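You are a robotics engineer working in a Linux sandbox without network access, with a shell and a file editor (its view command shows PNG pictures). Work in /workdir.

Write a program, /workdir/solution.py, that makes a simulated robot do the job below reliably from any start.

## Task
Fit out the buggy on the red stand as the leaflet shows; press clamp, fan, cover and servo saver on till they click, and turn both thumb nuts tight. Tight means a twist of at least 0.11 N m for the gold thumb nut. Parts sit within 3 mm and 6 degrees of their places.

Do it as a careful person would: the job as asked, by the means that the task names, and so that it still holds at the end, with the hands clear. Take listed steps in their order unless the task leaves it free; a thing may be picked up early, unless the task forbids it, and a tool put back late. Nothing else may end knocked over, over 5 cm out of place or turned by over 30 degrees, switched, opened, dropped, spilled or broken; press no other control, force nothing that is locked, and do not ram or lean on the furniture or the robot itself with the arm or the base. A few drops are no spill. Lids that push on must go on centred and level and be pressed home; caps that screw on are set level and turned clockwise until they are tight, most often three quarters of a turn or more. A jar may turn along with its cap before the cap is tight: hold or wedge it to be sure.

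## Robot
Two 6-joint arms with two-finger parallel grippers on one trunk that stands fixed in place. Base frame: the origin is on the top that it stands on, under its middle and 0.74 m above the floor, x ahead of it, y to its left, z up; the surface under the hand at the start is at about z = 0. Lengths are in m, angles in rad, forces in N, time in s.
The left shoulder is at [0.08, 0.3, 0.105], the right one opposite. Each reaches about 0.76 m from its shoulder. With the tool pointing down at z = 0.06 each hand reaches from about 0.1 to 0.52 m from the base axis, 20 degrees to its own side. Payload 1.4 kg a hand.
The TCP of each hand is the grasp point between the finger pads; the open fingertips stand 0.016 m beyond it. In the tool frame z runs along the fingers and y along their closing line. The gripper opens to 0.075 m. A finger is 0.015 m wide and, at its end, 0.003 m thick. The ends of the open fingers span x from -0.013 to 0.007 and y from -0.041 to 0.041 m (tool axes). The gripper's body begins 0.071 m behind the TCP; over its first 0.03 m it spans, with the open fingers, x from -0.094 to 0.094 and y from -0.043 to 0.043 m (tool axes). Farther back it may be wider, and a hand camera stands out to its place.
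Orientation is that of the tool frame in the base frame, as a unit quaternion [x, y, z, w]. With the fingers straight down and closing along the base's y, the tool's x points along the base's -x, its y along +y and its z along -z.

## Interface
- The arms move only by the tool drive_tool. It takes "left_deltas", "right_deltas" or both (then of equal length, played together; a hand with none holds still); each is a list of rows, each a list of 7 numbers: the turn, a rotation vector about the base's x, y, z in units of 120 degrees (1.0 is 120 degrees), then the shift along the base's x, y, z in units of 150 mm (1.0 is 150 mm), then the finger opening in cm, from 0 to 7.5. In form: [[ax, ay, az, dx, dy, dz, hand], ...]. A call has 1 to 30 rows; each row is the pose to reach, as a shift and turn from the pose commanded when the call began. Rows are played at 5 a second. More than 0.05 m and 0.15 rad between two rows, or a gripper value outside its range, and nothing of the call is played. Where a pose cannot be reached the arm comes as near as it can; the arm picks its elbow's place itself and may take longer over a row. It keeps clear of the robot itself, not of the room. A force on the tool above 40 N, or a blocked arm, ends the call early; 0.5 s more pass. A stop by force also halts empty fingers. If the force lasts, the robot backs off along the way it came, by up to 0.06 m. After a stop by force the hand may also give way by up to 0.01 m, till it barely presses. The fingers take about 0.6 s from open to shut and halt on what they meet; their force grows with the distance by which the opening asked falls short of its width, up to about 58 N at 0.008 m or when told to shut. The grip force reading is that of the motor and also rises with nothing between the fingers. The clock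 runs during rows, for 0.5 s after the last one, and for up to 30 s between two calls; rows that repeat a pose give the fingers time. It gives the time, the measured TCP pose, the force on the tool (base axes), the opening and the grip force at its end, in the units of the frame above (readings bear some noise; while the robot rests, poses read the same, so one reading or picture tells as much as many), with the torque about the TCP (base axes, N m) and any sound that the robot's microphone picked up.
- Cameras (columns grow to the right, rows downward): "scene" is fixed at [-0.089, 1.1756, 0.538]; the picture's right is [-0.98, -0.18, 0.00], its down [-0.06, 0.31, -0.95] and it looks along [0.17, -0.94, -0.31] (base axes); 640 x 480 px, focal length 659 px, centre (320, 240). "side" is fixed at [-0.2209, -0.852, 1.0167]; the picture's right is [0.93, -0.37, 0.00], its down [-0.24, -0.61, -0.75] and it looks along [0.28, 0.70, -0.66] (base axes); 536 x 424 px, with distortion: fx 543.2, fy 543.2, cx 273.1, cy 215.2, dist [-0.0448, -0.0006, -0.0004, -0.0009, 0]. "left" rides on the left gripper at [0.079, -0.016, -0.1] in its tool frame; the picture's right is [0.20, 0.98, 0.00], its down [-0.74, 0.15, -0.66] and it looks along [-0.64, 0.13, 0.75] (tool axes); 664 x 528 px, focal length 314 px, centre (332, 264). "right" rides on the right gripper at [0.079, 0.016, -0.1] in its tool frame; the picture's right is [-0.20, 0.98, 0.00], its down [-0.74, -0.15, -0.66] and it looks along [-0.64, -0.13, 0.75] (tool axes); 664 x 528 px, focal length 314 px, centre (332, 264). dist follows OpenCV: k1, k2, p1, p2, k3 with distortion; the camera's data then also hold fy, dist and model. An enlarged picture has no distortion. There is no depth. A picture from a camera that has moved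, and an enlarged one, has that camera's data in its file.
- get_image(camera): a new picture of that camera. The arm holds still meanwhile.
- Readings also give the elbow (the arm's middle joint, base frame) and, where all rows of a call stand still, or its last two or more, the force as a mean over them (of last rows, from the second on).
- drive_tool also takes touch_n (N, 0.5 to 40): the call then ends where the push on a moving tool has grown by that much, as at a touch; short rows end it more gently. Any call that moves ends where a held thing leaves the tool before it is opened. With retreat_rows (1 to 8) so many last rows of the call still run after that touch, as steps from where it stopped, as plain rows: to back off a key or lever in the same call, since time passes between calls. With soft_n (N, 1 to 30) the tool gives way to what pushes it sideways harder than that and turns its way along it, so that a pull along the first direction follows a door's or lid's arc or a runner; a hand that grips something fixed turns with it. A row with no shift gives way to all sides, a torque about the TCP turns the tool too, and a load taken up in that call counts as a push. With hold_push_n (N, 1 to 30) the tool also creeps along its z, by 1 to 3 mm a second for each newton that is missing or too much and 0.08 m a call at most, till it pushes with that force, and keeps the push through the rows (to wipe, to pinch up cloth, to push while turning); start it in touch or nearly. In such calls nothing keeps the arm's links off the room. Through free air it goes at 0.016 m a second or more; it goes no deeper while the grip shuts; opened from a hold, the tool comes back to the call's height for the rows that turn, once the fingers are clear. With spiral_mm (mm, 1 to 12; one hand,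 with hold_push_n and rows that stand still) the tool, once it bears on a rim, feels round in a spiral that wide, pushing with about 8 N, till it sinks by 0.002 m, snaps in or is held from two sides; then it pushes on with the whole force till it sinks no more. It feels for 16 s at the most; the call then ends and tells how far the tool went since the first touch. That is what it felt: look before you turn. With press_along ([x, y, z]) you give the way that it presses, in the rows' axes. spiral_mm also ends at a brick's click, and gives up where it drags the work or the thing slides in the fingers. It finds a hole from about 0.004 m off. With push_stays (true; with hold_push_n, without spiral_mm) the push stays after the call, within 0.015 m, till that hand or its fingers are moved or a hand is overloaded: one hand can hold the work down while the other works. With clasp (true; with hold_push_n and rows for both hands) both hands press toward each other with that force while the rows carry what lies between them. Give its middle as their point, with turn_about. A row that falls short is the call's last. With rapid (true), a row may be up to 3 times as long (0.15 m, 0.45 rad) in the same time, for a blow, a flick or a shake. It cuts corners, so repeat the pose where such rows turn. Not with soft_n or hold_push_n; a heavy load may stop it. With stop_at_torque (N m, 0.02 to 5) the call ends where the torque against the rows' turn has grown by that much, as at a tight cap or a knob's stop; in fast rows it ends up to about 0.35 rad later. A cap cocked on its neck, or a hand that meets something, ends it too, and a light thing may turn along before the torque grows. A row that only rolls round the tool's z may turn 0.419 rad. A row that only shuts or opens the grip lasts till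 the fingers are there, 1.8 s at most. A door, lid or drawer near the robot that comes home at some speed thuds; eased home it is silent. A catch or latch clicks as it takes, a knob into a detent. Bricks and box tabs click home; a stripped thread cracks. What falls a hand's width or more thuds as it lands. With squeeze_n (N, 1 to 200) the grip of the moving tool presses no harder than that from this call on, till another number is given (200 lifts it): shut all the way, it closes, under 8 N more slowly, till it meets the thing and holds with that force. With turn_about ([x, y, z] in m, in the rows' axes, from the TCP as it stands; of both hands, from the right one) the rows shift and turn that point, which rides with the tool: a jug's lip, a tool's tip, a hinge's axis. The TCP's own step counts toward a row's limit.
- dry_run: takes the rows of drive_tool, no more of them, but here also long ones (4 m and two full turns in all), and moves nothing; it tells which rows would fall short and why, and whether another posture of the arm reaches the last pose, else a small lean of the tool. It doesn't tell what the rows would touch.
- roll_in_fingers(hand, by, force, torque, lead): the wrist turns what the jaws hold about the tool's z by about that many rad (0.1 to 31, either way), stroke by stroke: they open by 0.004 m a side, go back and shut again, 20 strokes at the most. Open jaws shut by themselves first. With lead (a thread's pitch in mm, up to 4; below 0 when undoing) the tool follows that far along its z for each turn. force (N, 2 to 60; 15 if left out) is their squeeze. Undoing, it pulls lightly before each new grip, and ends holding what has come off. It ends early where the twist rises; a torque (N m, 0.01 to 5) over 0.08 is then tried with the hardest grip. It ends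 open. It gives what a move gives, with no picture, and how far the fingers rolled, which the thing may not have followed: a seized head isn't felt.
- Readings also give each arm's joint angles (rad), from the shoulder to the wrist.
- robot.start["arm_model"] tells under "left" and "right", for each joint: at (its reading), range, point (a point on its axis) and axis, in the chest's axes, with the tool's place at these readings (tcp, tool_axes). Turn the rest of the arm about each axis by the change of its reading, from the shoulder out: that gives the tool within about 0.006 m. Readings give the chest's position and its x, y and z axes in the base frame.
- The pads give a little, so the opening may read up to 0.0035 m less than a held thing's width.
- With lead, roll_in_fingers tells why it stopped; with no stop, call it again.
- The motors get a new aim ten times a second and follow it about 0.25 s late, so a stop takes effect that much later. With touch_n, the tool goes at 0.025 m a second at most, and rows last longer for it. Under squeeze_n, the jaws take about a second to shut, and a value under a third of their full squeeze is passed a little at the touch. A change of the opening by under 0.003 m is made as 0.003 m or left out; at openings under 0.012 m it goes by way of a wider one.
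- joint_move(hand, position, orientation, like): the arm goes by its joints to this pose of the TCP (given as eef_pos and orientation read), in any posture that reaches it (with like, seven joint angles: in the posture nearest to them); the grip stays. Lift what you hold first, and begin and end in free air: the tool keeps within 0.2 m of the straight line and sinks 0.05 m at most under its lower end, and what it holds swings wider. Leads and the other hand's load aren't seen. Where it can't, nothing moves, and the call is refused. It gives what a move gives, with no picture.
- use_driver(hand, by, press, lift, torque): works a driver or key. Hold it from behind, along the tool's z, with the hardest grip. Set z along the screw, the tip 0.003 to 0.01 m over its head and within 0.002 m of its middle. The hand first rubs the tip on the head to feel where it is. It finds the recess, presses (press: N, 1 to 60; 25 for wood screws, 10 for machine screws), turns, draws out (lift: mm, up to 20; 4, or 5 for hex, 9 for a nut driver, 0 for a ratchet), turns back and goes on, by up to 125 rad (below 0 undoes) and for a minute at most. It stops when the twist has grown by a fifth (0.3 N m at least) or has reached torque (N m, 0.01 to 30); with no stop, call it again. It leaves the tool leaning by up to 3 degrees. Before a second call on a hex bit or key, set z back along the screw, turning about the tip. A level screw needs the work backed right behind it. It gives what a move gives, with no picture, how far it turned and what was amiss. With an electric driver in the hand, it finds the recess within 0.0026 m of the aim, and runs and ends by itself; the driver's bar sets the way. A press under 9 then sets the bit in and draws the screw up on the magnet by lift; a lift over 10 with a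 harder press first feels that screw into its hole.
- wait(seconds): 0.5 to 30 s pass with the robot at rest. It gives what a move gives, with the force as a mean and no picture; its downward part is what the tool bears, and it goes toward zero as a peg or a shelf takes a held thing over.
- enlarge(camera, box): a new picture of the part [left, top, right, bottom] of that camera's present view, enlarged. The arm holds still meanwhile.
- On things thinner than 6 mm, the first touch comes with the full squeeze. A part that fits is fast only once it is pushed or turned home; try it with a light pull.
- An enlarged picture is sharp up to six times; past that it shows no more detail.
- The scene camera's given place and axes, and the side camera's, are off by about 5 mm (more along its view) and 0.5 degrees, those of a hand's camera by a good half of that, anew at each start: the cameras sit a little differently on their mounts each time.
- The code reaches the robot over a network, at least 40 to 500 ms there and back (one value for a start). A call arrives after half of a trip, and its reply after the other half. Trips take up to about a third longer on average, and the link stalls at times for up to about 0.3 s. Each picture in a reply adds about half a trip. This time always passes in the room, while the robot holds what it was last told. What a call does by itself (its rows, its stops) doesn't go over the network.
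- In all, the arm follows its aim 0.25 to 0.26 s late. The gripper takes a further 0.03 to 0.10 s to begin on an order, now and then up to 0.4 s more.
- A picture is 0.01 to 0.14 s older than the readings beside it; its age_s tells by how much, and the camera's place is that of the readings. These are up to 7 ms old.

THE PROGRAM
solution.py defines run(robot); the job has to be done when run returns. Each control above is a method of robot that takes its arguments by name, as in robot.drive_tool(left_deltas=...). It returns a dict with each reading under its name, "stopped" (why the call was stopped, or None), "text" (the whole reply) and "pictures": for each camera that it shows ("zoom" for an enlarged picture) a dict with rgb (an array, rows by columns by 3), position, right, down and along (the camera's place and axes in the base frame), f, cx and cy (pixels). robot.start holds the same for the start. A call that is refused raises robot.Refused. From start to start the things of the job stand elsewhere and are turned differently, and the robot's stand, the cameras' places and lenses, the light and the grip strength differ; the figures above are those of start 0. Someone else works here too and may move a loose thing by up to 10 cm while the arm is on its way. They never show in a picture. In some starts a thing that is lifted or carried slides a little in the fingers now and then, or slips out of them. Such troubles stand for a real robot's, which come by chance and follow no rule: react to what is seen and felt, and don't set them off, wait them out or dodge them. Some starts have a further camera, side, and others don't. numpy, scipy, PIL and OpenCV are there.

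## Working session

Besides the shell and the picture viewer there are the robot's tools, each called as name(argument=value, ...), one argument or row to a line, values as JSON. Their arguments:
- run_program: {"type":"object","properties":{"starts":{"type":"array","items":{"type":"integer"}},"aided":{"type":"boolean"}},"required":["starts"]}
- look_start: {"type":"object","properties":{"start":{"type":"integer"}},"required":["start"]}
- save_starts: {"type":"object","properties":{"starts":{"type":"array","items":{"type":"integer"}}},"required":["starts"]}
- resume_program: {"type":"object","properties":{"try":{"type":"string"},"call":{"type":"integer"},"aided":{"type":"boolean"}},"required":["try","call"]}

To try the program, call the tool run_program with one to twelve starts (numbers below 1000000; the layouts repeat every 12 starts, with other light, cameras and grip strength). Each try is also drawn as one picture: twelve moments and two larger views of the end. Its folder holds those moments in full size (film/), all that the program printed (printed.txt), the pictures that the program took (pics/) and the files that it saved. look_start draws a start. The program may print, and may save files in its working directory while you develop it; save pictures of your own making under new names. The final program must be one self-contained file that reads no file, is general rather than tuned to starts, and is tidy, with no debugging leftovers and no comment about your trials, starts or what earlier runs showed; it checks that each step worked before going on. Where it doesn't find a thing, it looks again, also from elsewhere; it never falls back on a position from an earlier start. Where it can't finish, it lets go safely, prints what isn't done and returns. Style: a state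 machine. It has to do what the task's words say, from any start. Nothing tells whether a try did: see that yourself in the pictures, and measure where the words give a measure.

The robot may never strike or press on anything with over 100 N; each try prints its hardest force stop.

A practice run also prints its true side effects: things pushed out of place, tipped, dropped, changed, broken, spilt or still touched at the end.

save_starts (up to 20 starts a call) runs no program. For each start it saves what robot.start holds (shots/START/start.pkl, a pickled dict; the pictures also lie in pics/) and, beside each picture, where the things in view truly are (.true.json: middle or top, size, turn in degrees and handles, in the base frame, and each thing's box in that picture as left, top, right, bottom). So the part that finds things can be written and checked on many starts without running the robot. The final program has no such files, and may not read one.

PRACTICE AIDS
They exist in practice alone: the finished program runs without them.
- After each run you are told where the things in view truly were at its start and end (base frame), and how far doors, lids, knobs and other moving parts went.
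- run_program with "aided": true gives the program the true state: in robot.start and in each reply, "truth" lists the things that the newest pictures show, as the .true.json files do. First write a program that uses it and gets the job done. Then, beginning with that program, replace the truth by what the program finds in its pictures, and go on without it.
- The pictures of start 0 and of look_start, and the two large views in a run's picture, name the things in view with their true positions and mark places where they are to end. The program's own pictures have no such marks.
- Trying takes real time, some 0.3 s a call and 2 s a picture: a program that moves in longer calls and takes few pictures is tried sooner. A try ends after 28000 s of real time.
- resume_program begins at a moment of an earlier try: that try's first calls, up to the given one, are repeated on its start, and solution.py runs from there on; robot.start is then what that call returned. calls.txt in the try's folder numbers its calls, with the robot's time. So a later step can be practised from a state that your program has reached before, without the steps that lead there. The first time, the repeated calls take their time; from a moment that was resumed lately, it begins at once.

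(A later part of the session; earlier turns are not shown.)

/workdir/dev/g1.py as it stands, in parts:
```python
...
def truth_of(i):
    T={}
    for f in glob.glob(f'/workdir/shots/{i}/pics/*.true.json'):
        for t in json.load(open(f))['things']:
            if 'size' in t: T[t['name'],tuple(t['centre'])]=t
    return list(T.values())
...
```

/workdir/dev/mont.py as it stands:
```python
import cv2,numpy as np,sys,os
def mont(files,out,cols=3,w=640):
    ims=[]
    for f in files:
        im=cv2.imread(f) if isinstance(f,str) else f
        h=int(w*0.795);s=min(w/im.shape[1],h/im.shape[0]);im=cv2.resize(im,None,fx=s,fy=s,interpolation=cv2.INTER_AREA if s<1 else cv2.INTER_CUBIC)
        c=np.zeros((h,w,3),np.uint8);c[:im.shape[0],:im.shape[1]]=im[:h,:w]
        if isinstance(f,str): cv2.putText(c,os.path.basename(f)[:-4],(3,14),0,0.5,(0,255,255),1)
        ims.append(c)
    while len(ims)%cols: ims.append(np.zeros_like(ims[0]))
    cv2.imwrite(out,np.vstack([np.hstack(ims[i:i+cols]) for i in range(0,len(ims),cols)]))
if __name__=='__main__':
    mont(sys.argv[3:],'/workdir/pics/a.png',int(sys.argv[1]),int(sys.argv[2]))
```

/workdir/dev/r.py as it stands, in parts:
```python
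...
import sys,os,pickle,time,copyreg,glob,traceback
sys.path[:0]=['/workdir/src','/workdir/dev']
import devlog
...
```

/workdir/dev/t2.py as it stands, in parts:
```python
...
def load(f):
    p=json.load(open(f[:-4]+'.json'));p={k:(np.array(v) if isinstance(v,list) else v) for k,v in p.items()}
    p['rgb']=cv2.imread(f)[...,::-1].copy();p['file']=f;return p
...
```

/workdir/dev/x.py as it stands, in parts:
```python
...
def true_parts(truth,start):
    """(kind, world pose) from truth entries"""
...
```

```bash
cd /workdir; cat src/s4_vision.py
```

```text
from s2_shapes import *  # DEV

# ----------------------------------------------------------------------------------------------------------------------
# Pictures, and the fitting of shapes to the edges in them
# ----------------------------------------------------------------------------------------------------------------------
def features(rgb):
    """Log brightness and two hue values that change little with shade."""
    rgb = np.asarray(rgb, np.float32)
    level = rgb.mean(-1) + 16
    r, g, b = rgb[..., 0], rgb[..., 1], rgb[..., 2]
    return np.stack([np.log(level), (r - g) / level, ((r + g) / 2 - b) / level], -1)


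COLOUR_FEATURES = features(list(COLOURS.values()))


class Lens:
    def __init__(self, f, centre, size):
        self.f, self.centre, self.size = float(f), np.float32(centre) - 0.5, np.array(size)

    def project(self, points):
        return points[..., :2] / np.maximum(points[..., 2:], 0.002) * self.f + self.centre

    def rays(self, pixels):
        return unit(np.concatenate([(pixels - self.centre) / self.f, np.ones_like(pixels[..., :1])], -1))

    def inside(self, pixels, margin=0):
        return np.all((pixels >= margin) & (pixels <= self.size - 1 - margin), -1)

    def pick(self, image, pixels, outside=0):
        pixels = np.int32(pixels + 0.5)
        column, row = np.clip(pixels[..., 0], 0, self.size[0] - 1), np.clip(pixels[..., 1], 0, self.size[1] - 1)
        return np.where((column == pixels[..., 0]) & (row == pixels[..., 1]), image[row, column], outside)

    def cover(self, things, spheres=()):
        """The pixels that (shape, pose) pairs and spheres take up, all given in the camera's frame."""
        mask = np.zeros(self.size[::-1], np.uint8)
        for shape, where in things:
            seen = apply(where, shape.corners)
            pixels, ends = np.int32(np.rint(self.project(seen))), np.cumsum([0] + [len(solid) for solid in shape.solids])
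            for first, last in zip(ends, ends[1:]):
                if seen[first:last, 2].max() > 0.02:
                    cv2.fillConvexPoly(mask, cv2.convexHull(pixels[first:last]), 1)
        for sphere in spheres:
            if sphere[2] > max(sphere[3], 0.4 * norm(sphere[:3])):
                radius = self.f * sphere[3] * norm(sphere[:3]) / sphere[2] ** 2
                cv2.circle(mask, np.int32(self.project(sphere[:3])).tolist(), int(radius), 1, -1)
        return mask


class View(Lens):
    """One picture, freed of distortion."""

    def __init__(self, picture):
        rgb = np.asarray(picture['rgb'], np.uint8)
        super().__init__(picture['f'], (picture['cx'], picture['cy']), rgb.shape[1::-1])
        if picture.get('dist') is not None:
            given, plain = [np.array([[self.f, 0, self.centre[0]], [0, fy, self.centre[1]], [0, 0, 1]])
                            for fy in (picture.get('fy', self.f), self.f)]
            rgb = cv2.undistort(rgb, given, np.array(picture['dist'], float), None, plain)
        self.rgb = cv2.GaussianBlur(np.float32(rgb), (0, 0), 0.8)

    def sample(self, pixels):
        grid = np.float32(pixels).reshape(len(pixels), -1, 2)
        values = cv2.remap(self.rgb, grid, None, cv2.INTER_LINEAR, borderMode=cv2.BORDER_REPLICATE)
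        return values.reshape(pixels.shape[:-1] + (3,))


TONES = {  # spans of warmth (as a share of the wood's), of tint (away from green) and of log brightness over the wood's
    'wood': ((0.75, 1.25), (-0.06, 0.06), (-0.3, 0.25)), 'plate': ((-1, 0.4), (-0.1, 0.08), (-0.5, 9)),
    'black': ((-0.7, 1.5), (-0.1, 0.15), (-9, -0.25)), 'white': ((-0.4, 0.45), (-0.07, 0.07), (0.15, 9)),
    'silver': ((-0.4, 0.7), (-0.07, 0.07), (-0.2, 9)), 'clear': ((-0.1, 0.68), (-0.05, 0.05), (-0.05, 0.5)),
    'gold': ((1.35, 99), (-0.3, -0.03), (-9, 9)), 'orange': ((2.2, 99), (-0.03, 0.42), (-9, 9)),
    'groove': ((2.2, 99), (-0.03, 0.6), (-9, 9)), 'red': ((1.5, 99), (0.35, 9), (-9, 9)),
    'band': ((1.5, 99), (0.25, 0.7), (-9, 9)), 'label': ((0.6, 99), (0.08, 0.65), (-0.5, 9)),
    'stand': ((1, 99), (0.2, 9), (-9, 9)), 'purple': ((-9, 0.3), (0.15, 9), (-9, 9)),
    'blue': ((-99, -0.7), (-9, 0.1), (-9, 9)), 'any': ((-99, 99), (-9, 9), (-9, 9)),
}
WOOD_WARMTH = 0.45
COMPASS = np.float32(rot(2, np.arange(16) * np.pi / 8)[:, :2, 0])


def colour_bit(name):
    return 1 << COLOUR_NAMES.index(name)


class Record(Lens):
    """A picture reduced to the colours that each pixel may have, one bit for each, and none where the view is screened.

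    Tones are taken against the wood nearby, which shares their light, shade and glare.
    """

    def __init__(self, view, camera, screened):
        super().__init__(view.f, view.centre + 0.5, view.size)
        self.camera = camera
        tones = np.log(view.rgb + 12) @ np.float32([[1, 0, -1], [0.66, -1, 0.34], [1 / 3] * 3]).T

        def like_wood(warmth, leeway, tint):
            return (np.abs(tones[..., 0] - warmth) < leeway) & (np.abs(tones[..., 1]) < tint) & (tones[..., 2] > 3.7) & (screened == 0)

        plain = tones[like_wood(WOOD_WARMTH, 0.16, 0.06) & (tones[..., 2] < 5.1)]
        if len(plain) > 2000:
            tones[..., :2] -= np.median(plain[::7, :2], 0) - (WOOD_WARMTH, 0)
        wood = like_wood(np.interp(tones[..., 2], (4.9, 5.25, 5.45, 5.55), (0.46, 0.4, 0.28, 0.2)), 0.13, 0.05)
        sums = cv2.resize(np.dstack([tones * wood[..., None], np.float32(wood)]), None, fx=0.25, fy=0.25, interpolation=cv2.INTER_AREA)
        sums = sum(share * cv2.GaussianBlur(sums, (0, 0), width * view.f) for width, share in ((0.0065, 1), (0.02, 0.05)))
        sums += np.float32([WOOD_WARMTH, 0, 4.7, 1]) * 1e-4
        nearby = cv2.resize(sums[..., :3] / sums[..., 3:], wood.shape[::-1])
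        tones = np.dstack([tones[..., 0] / nearby[..., 0], tones[..., 1], tones[..., 2] - nearby[..., 2]])
        self.colours = np.zeros(wood.shape, np.int32)
        for name, spans in TONES.items():
            self.colours[(cv2.inRange(tones, *np.array(spans, float).T) > 0) & (screened == 0)] |= colour_bit(name)

    def at(self, pixels):
        return self.pick(self.colours, pixels)

    def detail(self, points):
        """How much this picture counts at points of the world."""
        return np.minimum(self.f / 1500 / norm(points - self.camera[:3, 3]), 1.5) ** 2


class Pattern:
    """Coloured points on a shape as it rests on the table. Pictures should show these colours, and wood round them."""

    def __init__(self, shape, rest, turns=1):
        points, normals, colours = shape.surface(np.clip(shape.radius / 7, 3 * MM, 12 * MM))
        self.rest = shifted(rest, -apply(rest, shape.middle) * (1, 1, 0))
        points, normals, corners = apply(self.rest, points), normals @ rest[:3, :3].T, apply(self.rest, shape.corners)
        chances = (normals[:, 2] + 0.5).clip(0) * (colours != COLOUR_NAMES.index('any')) / np.bincount(colours)[colours] ** 0.7
        shown = np.random.default_rng(0).choice(len(points), min(300, np.count_nonzero(chances)), False, chances / chances.sum())
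        self.points, self.normals, self.bits = np.float32(points[shown]), np.float32(normals[shown]), 1 << colours[shown]
        self.hull = np.float32(corners[np.unique((corners @ ball('any', 1, 0)[1].T).argmax(0))])
        self.middle, self.reach = apply(self.rest, shape.middle), norm(corners - corners.mean(0)).max()
        self.yaws = np.arange(24 // turns) * 15 * DEG

    def scores(self, places, records, count=None):
        """How well pictures show the shape at some places (x, y, yaw), from 0 to 1."""
        poses, middles = flat(places[:, 0], places[:, 1], 0, places[:, 2]), places * (1, 1, 0) + self.middle
        tally = Tally(len(places))
        for record in records:
            near = np.nonzero(record.inside(record.project(apply(inv(record.camera), middles)), -0.2 * record.f))[0]
            local = np.float32(inv(record.camera) @ poses[near])
            eyes = np.float32(inv(local)[:, :3, 3] - self.middle)
            corners = record.project(apply(local, self.hull))
            outmost = np.take_along_axis(corners, (corners @ COMPASS.T).argmax(1)[..., None], 1)
            ring = (outmost + np.roll(outmost, 1, 1)) / 2 + (COMPASS + np.roll(COMPASS, 1, 0)) * (0.0025 * record.f / norm(eyes))[:, None, None]
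            tally.add(near, record.detail(middles[near]), record.at(record.project(apply(local, self.points[:count]))),
                      self.bits[:count], np.maximum(unit(eyes) @ self.normals[:count].T, 0), record.at(ring))
        return tally.scores()

    def likely(self, points, records):
        """Those points of the table where a patch of the shape's size and colours shows the most clearly."""
        tally, bits = Tally(len(points)), np.bitwise_or.reduce(self.bits)
        for record in records:
            seen = apply(inv(record.camera), points + 0.7 * self.middle)
            pixels = record.project(seen)[:, None]
            ring = pixels + COMPASS[::2] * (self.reach * record.f / norm(seen))[:, None, None]
            tally.add(slice(None), record.detail(points), record.at(pixels), bits, np.ones((1, 1)), record.at(ring))
        scores = tally.scores()
        return points[np.argsort(-scores)[:min(200, np.count_nonzero(scores > 0.15))]]

    def best(self, points, records, count):
        """The best few spots for the shape near some points of the table, each in all quarter turns: scores and poses."""
        places = np.column_stack([np.repeat(points[:, :2], len(self.yaws), 0), np.tile(self.yaws, len(points))])
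        scores = np.concatenate([self.scores(some, records, 70) for some in np.array_split(places, len(places) // 4000 + 1)])
        random, found, step = np.random.default_rng(0), [], 0.003 + self.reach / 20
        for _ in range(count):
            if scores.max(initial=0) < 0.05:
                break
            tried = places[scores.argmax()] + np.outer(self.yaws[::6], Z)
            scores[norm(places[:, :2] - tried[0, :2]) < 0.6 * self.reach] = 0
            for spread in np.array([1, 0.8, 0.6, 0.4, 0.3, 0.2])[:, None] * (step, step, 0.13):
                tried = tried[:, None] + random.normal(size=(30, 3)) * spread * np.linspace(0, 1.3, 30)[:, None]
                rated = self.scores(tried.reshape(-1, 3), records).reshape(len(tried), -1)
                tried = tried[np.arange(len(tried)), rated.argmax(1)]
            found += zip(rated.max(1), flat(tried[:, 0], tried[:, 1], 0, tried[:, 2]) @ self.rest)
        return found


class Tally:
    """Sums up, over pictures, how much of a shape has the right colours and how much round it is wood."""

    def __init__(self, count):
        self.shown, self.right = np.zeros((2, 2, count))

    def add(self, which, detail, colours, wanted, weights, ring):
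        weights = weights / weights.sum(1, keepdims=True)
        self.shown[:, which] += detail * [(weights * (colours > 0)).sum(1), (ring > 0).mean(1)]
        self.right[:, which] += detail * [(weights * (colours & wanted > 0)).sum(1), (ring & colour_bit('wood') > 0).mean(1)]

    def scores(self):
        return (self.right / (self.shown + [[0.08], [0.03]])).prod(0)


class Outline:
    """Points on the visible edges of a shape, with the change of colour that is expected across each."""

    def __init__(self, view, shape, where, others=(), count=500):
        self.view = view
        ends = shape.corners[shape.edges]
        facing = np.einsum('ijk,ik->ij', shape.normals, inv(where)[:3, 3] - ends[:, 0]) > 0
        seen = apply(where, ends)
        used = (facing[:, 0] != facing[:, 1]) | (facing.all(1) & shape.sharp)
        corners = view.project(seen)
        used &= (seen[..., 2].max(1) > 0.02) & (corners.max(1) > 0).all(1) & (corners.min(1) < view.size).all(1)
        used = np.nonzero(used)[0]
        length = norm(seen[used, 1] - seen[used, 0]) * view.f / np.maximum(seen[used, :, 2].mean(1), 0.05)
        total = np.r_[0, np.cumsum(length)]
        spacing = max(2.5, min(total[-1] / (2.5 * count), 9.0))
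        marks = np.arange(spacing / 2, total[-1], spacing)
        k = np.searchsorted(total, marks, 'right') - 1
        edge, t = used[k], ((marks - total[k]) / length[k])[:, None]
        points = seen[edge, 0] * (1 - t) + seen[edge, 1] * t
        pixels = view.project(points)
        keep = (points[:, 2] > 0.02) & view.inside(pixels, 4)
        edge, t, points, pixels = edge[keep], t[keep], points[keep], pixels[keep]
        along = unit(view.project(points + 1e-4 * unit(seen[edge, 1] - seen[edge, 0])) - pixels)
        across = along[:, ::-1] * (-1, 1)
        rays = view.rays(np.vstack([pixels + s * across for s in (-0.3, 0.3, -2.5, 2.5)]))
        hits = cast([(shape, where), *others], rays)
        distance, colour, normal, thing = [h.reshape((4, len(pixels)) + h.shape[1:]) for h in hits]
        depth = norm(points)
        keep = (distance[:2].max(0) > depth - 0.0008) & (thing[:2] == 0).any(0) & ((thing[:2] == 0) | (distance[:2] > depth - 0.0012)).all(0)
        keep &= (colour != COLOUR_NAMES.index('any')).all(0) & (colour[0] == colour[2]) & (colour[1] == colour[3])
        self.contrast = COLOUR_FEATURES[colour[1]] - COLOUR_FEATURES[colour[0]]
        self.plain = colour[0] == colour[1]
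        keep &= ~self.plain | ((normal[0] * normal[1]).sum(1) < 0.8) & (colour[0] != COLOUR_NAMES.index('black'))
        self.contrast, self.plain, self.colours = self.contrast[keep], self.plain[keep], colour[:2, keep].T
        self.edge, self.t = edge[keep], t[keep]
        self.points, self.pixels, self.across = apply(inv(where), points[keep]), pixels[keep], across[keep]
        self.spacing = spacing

    def candidates(self, reach, step):
        """The strength and the exact offset of each edge that the picture shows across each point, within reach steps."""
        offsets = np.arange(-reach - 3, reach + 4)[:, None, None] * step
        along = self.across[:, ::-1] * (1, -1)
        grid = np.swapaxes(self.pixels + offsets * self.across, 0, 1)
        rgb = sum(self.view.sample(grid + s * step * along[:, None]) for s in (-1.2, 0, 1.2)) / 3
        profile = features(rgb)
        change = profile[:, 3:-1] - profile[:, 1:-3]
        expected = self.contrast * (0.6, 1.5, 1.5)
        signed = np.einsum('ijk,ik->ij', change * (1, 1.5, 1.5), unit(expected))
        value = np.where(self.plain[:, None], 0.5 * np.abs(change[..., 0]), np.maximum(signed, 0))
        value /= value + np.where(self.plain, 0.1, np.clip(0.12 * norm(expected), 0.04, 0.15))[:, None]
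        here = value[:, 1:-1]
        strength = here * ((here >= value[:, :-2]) & (here > value[:, 2:]) & (here > 0.25))
        slope = rgb[:, 2:] - rgb[:, :-2]
        near = np.einsum('ijck,ijc->ijk', np.lib.stride_tricks.sliding_window_view(slope, 5, 1), slope[:, 2:-2])
        top = near[..., 1:4].argmax(-1)[..., None]
        before, peak, after = np.moveaxis(np.take_along_axis(near, top + np.arange(3), -1), -1, 0)
        fine = np.clip(0.5 * (before - after) / np.minimum(before - 2 * peak + after, -1e-6), -0.6, 0.6)
        return strength, (np.arange(-reach, reach + 1) + top[..., 0] - 1 + fine) * step

    def slopes(self, where):
        """How each point moves across its edge (px) with a small step of the shape in its own frame."""
        seen = apply(where, self.points)
        push = np.c_[self.across, -(self.across * seen[:, :2]).sum(1) / seen[:, 2]] * self.view.f / seen[:, 2:]
        push = push @ where[:3, :3]
        return np.c_[push, np.cross(self.points, push)]

    def offsets(self, where):
        return ((self.view.project(apply(where, self.points)) - self.pixels) * self.across).sum(1)


class Fit:
    """The pose of a shape in a camera that best explains the edges in some pictures, given a guess and its spread."""

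    def __init__(self, views, shape, guess, spread, others=(), reaches=(10, 5, 3), start=None, count=500):
        prior = np.diag(1 / np.square(spread)) if np.ndim(spread) == 1 else np.linalg.inv(spread)
        self.where = guess if start is None else start
        self.information, self.score, self.points, self.matches = np.zeros((6, 6)), 0.0, 0, []
        finest = max(v.f for v in views)
        for reach in reaches:
            found = []
            for view in views:
                outline = Outline(view, shape, self.where, others, count)
                if len(outline.points):
                    span = max(3.0, reach * view.f / finest)
                    step = max(1.0, span / 14)
                    found.append((outline, span, *outline.candidates(int(span / step) + 1, step)))
            if not found:
                self.score = 0.0
                return
            for narrow in (0.6, 0.4, 0.25, 0.2):
                self.refine(found, narrow, guess, prior)

    def refine(self, found, narrow, guess, prior):
        information, pull, self.matches, good, total = np.zeros((6, 6)), np.zeros(6), [], 0.0, 0.0
        for outline, span, strength, offset in found:
            width = max(0.8, narrow * span)
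            miss = offset - outline.offsets(self.where)[:, None]
            value = strength ** 2 * np.exp(-0.5 * (miss / width) ** 2)
            best = value.argmax(1)[:, None]
            weight, miss = np.take_along_axis(value, best, 1)[:, 0], np.take_along_axis(miss, best, 1)[:, 0]
            slopes = outline.slopes(self.where)
            share = weight * min(1.0, outline.spacing / 12) / (1.2 * width) ** 2
            information += slopes.T @ (slopes * share[:, None])
            pull += slopes.T @ (share * miss)
            counts = np.where(outline.plain, 0.2, 1.0) * outline.spacing / outline.view.f
            good += (counts * np.minimum(1, weight / 0.25)).sum()
            total += counts.sum()
            self.matches.append((outline, miss, weight))
        step = np.linalg.solve(information + prior, pull - prior @ step_of(inv(guess) @ self.where))
        self.where = self.where @ nudge(step)
        self.information, self.score = information, good / total
        self.points = sum(len(outline.points) for outline, *_ in found)


def best_shift(view, shape, where, others=(), reach=40):
    """Turns a camera's guess of a shape's pose by the shift of its outline that meets the most edges."""
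    outline = Outline(view, shape, where, others, 300)
    use = ~outline.plain
    if use.sum() < 12:
        return where, 0.0
    step = max(1.0, reach / 24)
    n = int(reach / step)
    shifts = np.stack(np.meshgrid(*[np.arange(-n, n + 1) * step] * 2), -1).reshape(-1, 2)
    smooth = cv2.GaussianBlur(features(view.rgb), (0, 0), 0.7 * step)
    slope = np.dstack([cv2.Sobel(smooth, cv2.CV_32F, 1, 0), cv2.Sobel(smooth, cv2.CV_32F, 0, 1)]) * step / 4
    at = np.rint(outline.pixels[use, None] + shifts).astype(int)
    inside = view.inside(at)
    at = np.clip(at, 0, view.size - 1)
    expected = unit(outline.contrast[use] * (0.6, 1.5, 1.5)) * (1, 1.5, 1.5)
    pattern = np.float32(np.hstack([expected * outline.across[use, :1], expected * outline.across[use, 1:]]))
    value = np.einsum('ijk,ik->ij', slope[at[..., 1], at[..., 0]], pattern)
    score = (value / (np.abs(value) + 0.12) * inside).mean(0)
    middle = outline.pixels[use].mean(0)
    a, b = view.rays(np.array([middle, middle + shifts[score.argmax()]]))
    return pose(turn(np.cross(a, b))) @ where, score.max()
```

```bash
cd /workdir; for s in 12 19; do echo == $s; grep -vE "^[0-9]+ [0-9]+s (buggy (left|right)|part |explore)" runs/033_start$s/out.txt | tail -12 | cut -c1-160; done; grep -E "guess" runs/033_start12/out.txt | cut -c1-100; grep -E "^[0-9]+ [0-9]+s buggy (left|right)" runs/033_start12/out.txt | awk '{print $1,$4,$5,$6}' | tr '\n' ';'; cat dev/x.py | sed -n '/def true_parts/,/^def [a-su-z]/p' | head -20; cat dev/m.py dev/l.py dev/ck.py dev/g5.py; cat dev/g1.py | head -30
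```

```text
== 12
136 257s    cand fan 0.78 0.62 302 TRUE [-0.92 -1.94] 0
136 257s identified 0.55 fan
136 257s guess thumb nut 0.54 [-15.2 -126.4]
140 263s    cand thumb_nut 0.61 0.97 211 TRUE [1.61 1.71] 4
140 263s identified 0.76 thumb nut
140 263s missing ['receiver']
146 275s off after travel [-27.7 3.6 -11.9 31.1 -8.2 -23.9]
149 280s missing ['receiver']
157 300s missing ['receiver']
164 321s missing ['receiver']
169 332s off after travel [2.6 -22.2 34.2 -22.4 5.5 -0.07]
174 335s CHECKPOINT 
== 19
117 237s guess servo 0.27 [131.7 320.9]
121 241s    cand servo 0.35 0.95 553 TRUE [0.14 1.46] 1
121 241s identified 0.56 servo
121 241s missing ['speed controller']
129 255s missing ['speed controller']
137 269s guess speed controller 0.36 [-18.8 -65.9]
140 275s identified 0 None
140 275s missing ['speed controller']
146 289s missing ['speed controller']
152 303s missing ['speed controller']
157 315s off after travel [13.5 -15.8 25.3 -16.8 9.9 7.1]
162 318s CHECKPOINT 
3 11s buggy guess left 0.23 [277.6 37.3] 2.92
79 156s guess cover 0.83 [-85.9 204.6]
82 164s guess strap 0.82 [-85.9 -228.8]
88 171s guess clamp 0.82 [113.6 -295.0]
91 176s guess thumb nut 0.77 [29.5 252.0]
95 182s guess servo saver 0.77 [86.5 218.0]
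98 186s guess fan 0.76 [53.3 44.7]
104 197s guess fan 0.72 [53.5 -28.7]
108 205s guess speed controller 0.68 [160.3 174.1]
111 211s guess fan 0.66 [53.4 10.5]
115 219s guess motor 0.6 [172.1 -174.3]
118 223s guess servo 0.52 [-252.6 85.9]
121 228s guess pack 0.51 [-133.6 -126.0]
132 251s guess fan 0.64 [55.8 168.1]
136 257s guess thumb nut 0.54 [-15.2 -126.4]
6 left 0.87 1424;10 left 0.82 1812;13 left 0.74 1194;16 left 0.72 1479;19 left 0.73 1055;23 right 0.79 1932;26 right 0.84 1721;29 right 0.77 1479;32 right 0.71 1433;35 right 0.81 1206;40 left 0.55 287;40 left 0.55 287;43 right 0.63 113;46 left 0.52 63;46 left 0.52 63;49 right 0.66 253;51 right 0.76 240;53 right 0.78 728;56 left 0.49 68;56 left 0.5 68;59 right 0.71 156;62 left 0 0;62 left 0 0;65 right 0.81 332;67 right 0.65 216;71 right 0.85 119;74 left 0.95 36;74 left 0.94 37;76 left 0.8 768;79 left 0 0;79 left 0 0;82 left 0.34 433;82 left 0.32 432;88 right 0.79 50;91 right 0 0;95 left 0.75 83;98 left 0.66 159;104 right 0.59 1621;108 left 0.76 1579;111 left 0.51 318;115 right 0.72 1356;118 right 0.68 402;121 right 0.63 82;124 right 0.86 414;127 left 0.64 181;129 left 0.76 407;132 right 0.7 196;136 left 0.46 422;140 right 0.65 408;142 right 0.64 171;145 left 0.53 177;149 left 0.78 510;151 left 0.78 228;154 right 0.78 109;157 left 0.7 39;160 right 0.6 187;162 right 0.93 12;164 right 0.91 30;166 right 0.59 235;168 right 0.6 198;173 left 0.76 367;def true_parts(truth,start):
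    """(kind, world pose) from truth entries"""
    O=inv(BB(start));out=[]
    for t in truth:
        k=next((v for n,v in KEY.items() if n in t['name']),None)
        if k is None or 'size' not in t: continue
        c=t['centre'];z=t['foot_top_z'][0]
        if k is MOTOR: W=flat(c[0],c[1],z,t['yaw']*DEG)@flat(-.007,0)
        else:
            W=flat(c[0],c[1],z,(t['yaw']+90)*DEG)
            if k is SAVER: W=W@flat(0,-.0085)
            if k is CLAMP and t['tilt']>45: W=W@CLAMP.rests[1]
        out.append((k,O@W))
    return out
PARK={'left':np.array([.9,-.3,1.2,1.3,0,0]),'right':np.array([-.9,-.3,1.2,1.3,0,0])}
def calibrate(A,h,things,n=6,f=None):
import sys,glob,cv2
sys.path.insert(0,'/workdir/dev')
from mont import mont
n=int(sys.argv[1]);fs=sys.argv[2:];ims=[]
for f in fs:
    im=cv2.imread(f);cv2.putText(im,f.split('/')[-1][:24],(5,22),0,.7,(0,255,255),2);ims.append(im)
mont(ims,'/workdir/pics/a.png',n,min(664,1920//n))
"""l.py RUN A B names... : readings and truth for calls A..B"""
import pickle,sys,glob
L=pickle.load(open(glob.glob(f'/workdir/runs/{sys.argv[1]}_*')[0]+'/log.pkl','rb'));h=sys.argv[4]
for e in L[int(sys.argv[2])-1:int(sys.argv[3])]:
    r=e['r'];T=[(t['centre'],t.get('yaw'),t.get('tilt')) for n in sys.argv[5:] for t in r.get('truth',[]) if n in t['name']]
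    print(e['n'],e['name'][:5],r.get(h+'_eef_pos'),r.get(h+'_opening'),r.get(h+'_force'),r.get('heard',''),str(T).replace(', ',' '))
"""offline loading of a checkpoint: ck('025/ck376') -> job-like object with a still link"""
from r import *
class Still:
    def __init__(s,state): s.state=state;s.clicks=0
def ck(path):
    f=glob.glob('/workdir/runs/'+path.replace('/','_*/')+'.pkl')[0];D=pickle.load(open(f,'rb'));n=int(path.split('ck')[-1])
    log=pickle.load(open(os.path.dirname(f)+'/log.pkl','rb'));job=Aided.__new__(Aided)
    if isinstance(D,Bench): job.bench=D
    else: job.__dict__.update(D[0] if isinstance(D[0],dict) else D[0].__dict__)
    for a in job.bench.arms.values(): a.link=Still(log[n-1]['r'])
    return job
from g1 import *
for i in eval(sys.argv[1]):
    b=bench_of(i);nuts=0;s=f'L{i}'
    for p in b.parts:
        seat=p.kind.seats[nuts if p.kind is NUT else 0];nuts+=p.kind is NUT
        c=[cheapest(o.costs,o.hold) for o in opts(b,p,p.where)];m=min(x[0] for x in c)
        if m>2.5: s+=f'\n    {p.kind.name[:9]} {(p.middle[:2]*1000).round()} '+' '.join(f'{x[0]:.1f}'+(f'/{lean(x[1])}' if x[1] else '') for x in c)
        p.where=seat
    print(s,flush=True)
from x import *
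from s7_grasps import *
import json
class Fake:
    def __init__(s,st): s.start=st
def truth_of(i):
    T={}
    for f in glob.glob(f'/workdir/shots/{i}/pics/*.true.json'):
        for t in json.load(open(f))['things']:
            if 'size' in t: T[t['name'],tuple(t['centre'])]=t
    return list(T.values())
def bench_of(i):
    st=pickle.load(open(f'/workdir/shots/{i}/start.pkl','rb'));L=Link(Fake(st));A={h:Arm(L,h) for h in HANDS}
    for a in A.values(): a.origin=inv(BB(i))
    b=Bench(A);b.parts=[Part(k,w) for k,w in true_parts(truth_of(i),i)];b.parts.sort(key=lambda p:KIT.index(p.kind));return b
def opts(b,p,where,seated=False): return [Options(b.planned_space(a,p),p.kind,where,seated) for a in b.arms.values()]
def lean(h): return round(np.degrees(np.arccos(min(1,-h.tool[2,2]))))
def bring(b,p,goals):
    s=''
    for n in range(4):
        m=next_move(b,p,opts(b,p,p.where),goals())
        if m is None: return s+' NO MOVE',None
        s+=f' [{m[0].arm.hand[0]} {m[0].cost:.1f}/{lean(m[0])} > {m[1].cost:.1f}/{lean(m[1])}'+(']' if m[2] else f' at {(m[1].where[:2,3]*1000).round()}]')
        if m[2]: return s,m[1]
        p.where=resting(p.kind,m[1].where)
    return s+' LOOP',None
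def graspable(b,p): return min(cheapest(o.costs,o.hold)[0] for o in opts(b,p,p.where))
if __name__=='__main__':
  for i in eval(sys.argv[1]):
    b=bench_of(i);nuts=0;print('layout',i);strap=next(p for p in b.parts if p.kind is STRAP)
```

```bash
cd /workdir; python dev/m.py 3 runs/033_start19/fit0113p.jpg runs/033_start12/fit0104p.jpg runs/033_start12/fit0082b.jpg runs/033_start12/fit0082p.jpg runs/033_start12/fit0104b.jpg runs/033_start12/fit0136b.jpg; python - <<'E'
import sys;sys.path[:0]=['/workdir/dev','/workdir/src']
from g1 import *
for i in range(12):
    print(i,' '.join(f"{k.name[:5]}({w[0,3]*1000:.0f},{w[1,3]*1000:.0f})" for k,w in sorted(true_parts(truth_of(i),i),key=lambda x:KIT.index(x[0]))))
E
```

```text
0 motor(179,-177) clamp(122,-281) speed(163,176) fan(56,169) recei(5,146) cover(-86,205) servo(-252,86) servo(92,211) pack(-134,-129) strap(-85,-230) thumb(30,252)
1 motor(142,-145) clamp(9,-181) speed(-76,218) fan(108,118) recei(77,208) cover(31,269) servo(-217,163) servo(-121,74) pack(-146,-103) strap(-130,-298) thumb(-192,-213) thumb(-142,176)
2 motor(233,-244) clamp(85,-215) speed(100,167) fan(26,144) recei(141,-16) servo(35,226) servo(-158,-118) pack(-21,-167) strap(-35,-282) thumb(-209,-115) thumb(-226,64)
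3 motor(177,31) clamp(271,-184) speed(42,118) fan(162,134) recei(92,185) cover(-209,112) servo(-111,176) servo(-182,24) pack(28,-179) strap(-121,-158) thumb(103,-30) thumb(143,-155)
4 motor(154,-67) clamp(120,-214) speed(-132,168) fan(154,-8) recei(-77,252) cover(25,168) servo(-158,67) servo(79,261) pack(-51,-181) strap(38,-271) thumb(-76,122) thumb(-160,-147)
5 motor(-172,-97) clamp(70,-214) speed(-194,226) fan(-182,34) recei(118,227) cover(-129,133) servo(39,258) servo(63,202) pack(48,-122) strap(7,-294) thumb(-3,128) thumb(99,111)
6 motor(265,-234) clamp(110,-82) speed(94,198) fan(107,2) recei(-14,259) cover(-132,163) servo(-43,205) servo(-129,72) pack(-112,-180) strap(-77,-284) thumb(-48,106)
7 motor(45,-207) clamp(176,-117) speed(-239,236) fan(133,16) recei(-103,27) cover(234,268) servo(134,322) servo(56,-118) pack(-116,-208) strap(45,-280) thumb(-33,158) thumb(130,-68)
8 motor(115,-161) clamp(224,-274) speed(104,203) fan(-201,138) recei(114,277) cover(-143,-148) servo(144,-12) servo(122,131) pack(20,-190) strap(-133,-243) thumb(-95,8) thumb(7,-288)
9 motor(145,-238) clamp(109,-105) speed(85,197) fan(162,205) recei(-16,297) cover(-59,160) servo(-196,98) servo(-139,154) pack(-138,-54) strap(-119,-224) thumb(-255,43)
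10 motor(147,-69) clamp(105,-204) speed(37,177) fan(82,244) recei(-149,77) cover(-154,-51) servo(-124,189) servo(-84,-25) pack(-84,-204) strap(-79,-271) thumb(28,239) thumb(94,-345)
11 motor(-8,-201) clamp(161,-276) speed(40,-122) fan(2,161) recei(158,-20) cover(-108,279) servo(-85,201) servo(105,-49) pack(-153,-182) strap(98,-314) thumb(108,272) thumb(114,-132)
```

View /workdir/pics/a.png

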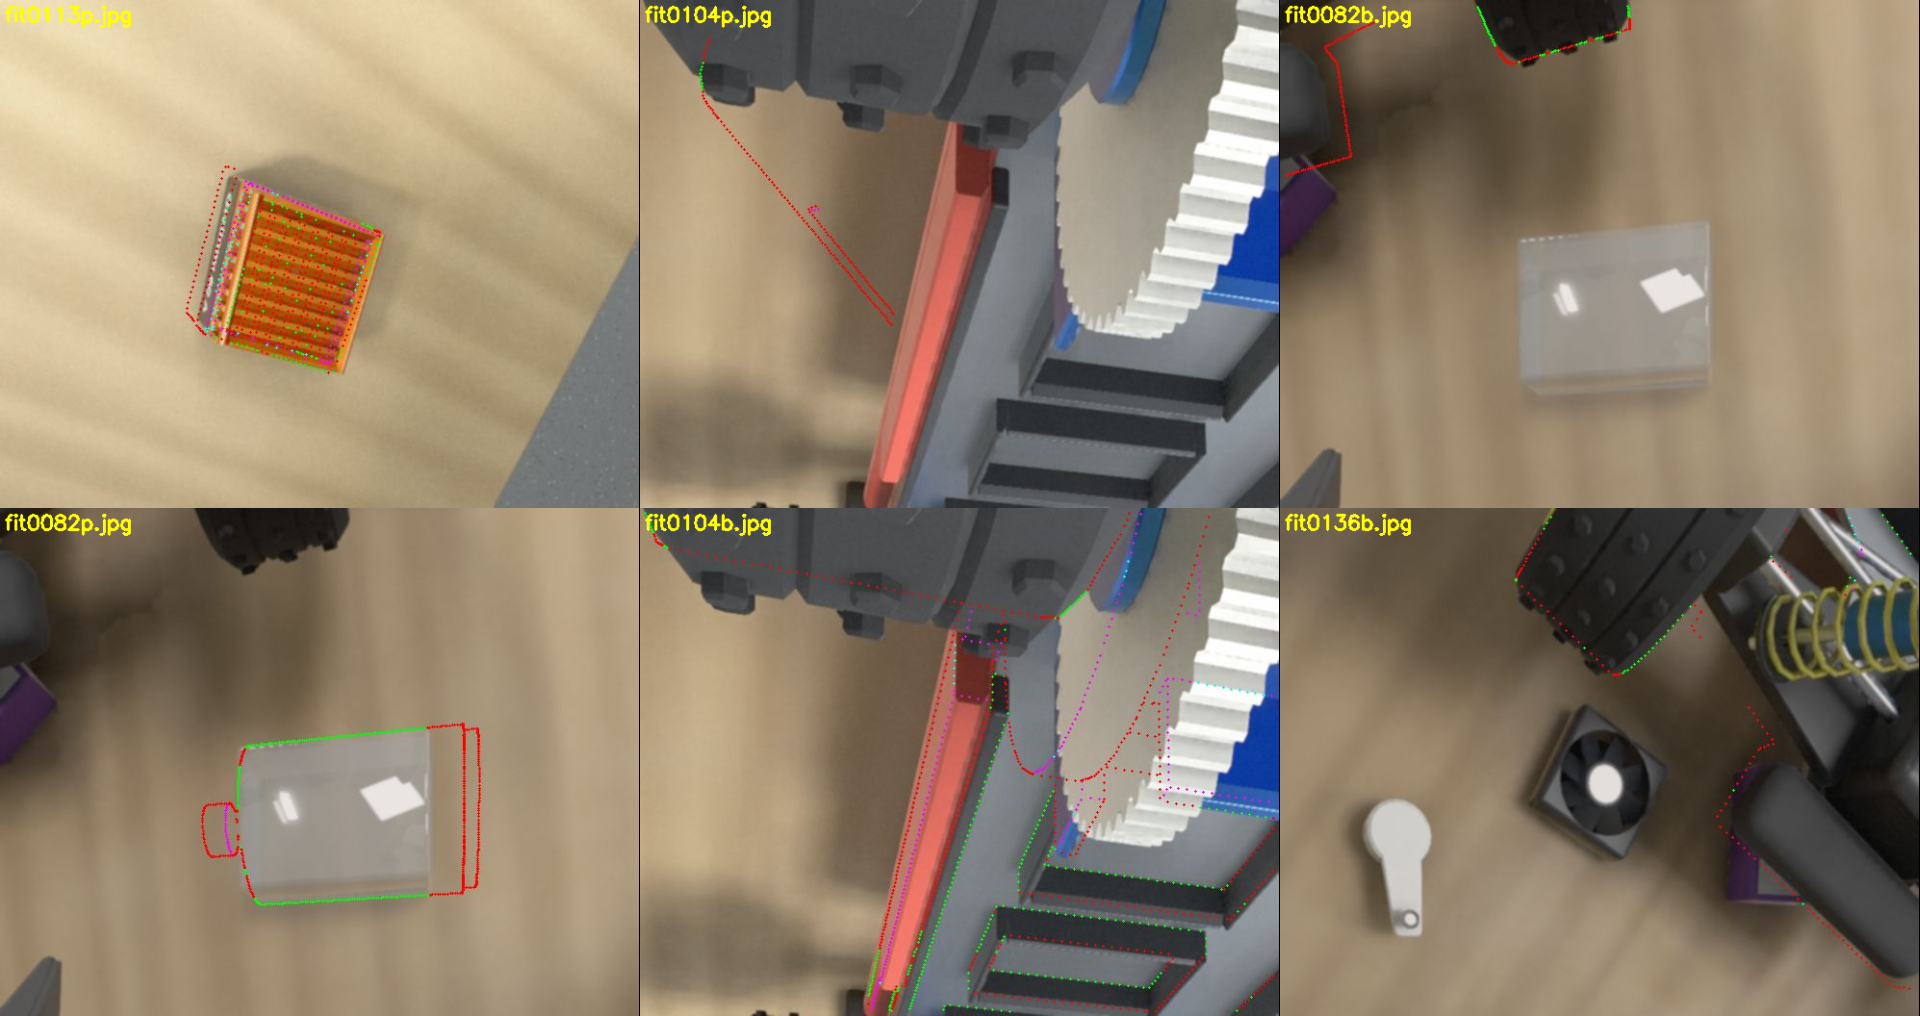

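```bash
cd /workdir; ls runs/033_start12/pics | sed -n '1,6p'; cat > dev/u1.py <<'E'
"""offline: the finder on the pictures of a run"""
from ck import *
from t2 import drawfit,bright
import json
def pic(run,n):
    f=glob.glob(f'/workdir/runs/{run}/pics/*');f=[x for x in f if x.endswith('.png') and int(os.path.basename(x).split('_')[0])==n][0]
    d=json.load(open(f[:-4]+'.json'));d['rgb']=cv2.imread(f)[...,::-1].copy();return d
E
sed -n '/def drawfit/,/^def [a-z]*(/p' dev/t2.py | head -16; ls runs/033_start12/pics | tail -3; ls runs/033_start12/pics | wc -l; grep -A3 -B3 "cand clamp 0.75" runs/033_start12/out.txt | cut -c1-150
```

```text
000_left.json
000_left.png
000_right.json
000_right.png
000_scene.json
000_scene.png
def drawfit(im,fit,view,s=1):
    for o,miss,w in fit.matches:
        if o.view is not view: continue
        p=(view.project(apply(fit.where,o.points))+.5)*s-.5
        for a,ww,pl in zip(np.rint(p).astype(int),w,o.plain):
            cv2.circle(im,tuple(int(x) for x in a),1,((255,255,0) if pl else (0,255,0)) if ww>.12 else ((255,0,255) if pl else (0,0,255)),-1)
    return im
def ortho(view,cam,origin,u,v,ur,vr,s=4.0,grid=10,gain=1.0):
206_right.png
211_left.json
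211_left.png
166
88 171s guess clamp 0.82 [113.6 -295.0]
91 175s buggy right 0 0 [-0 0 0 0 0 0]
91 176s part clamp 0.48 488 [0.25 0.58 -0.1] [-0.01 0.02 -0.59]
91 176s    cand clamp 0.75 0.48 488 TRUE [-2.09 2.96] 8
91 176s part clamp 0.18 309 [1.82 -0.33 0.16] [0.02 0.04 -0.5]
91 176s    cand clamp 0.53 0.18 309 TURNED [8.4 0.71] 57
91 176s part clamp 0.13 458 [0.55 0.88 -0.08] [-0.08 -0.04 0.46]
```

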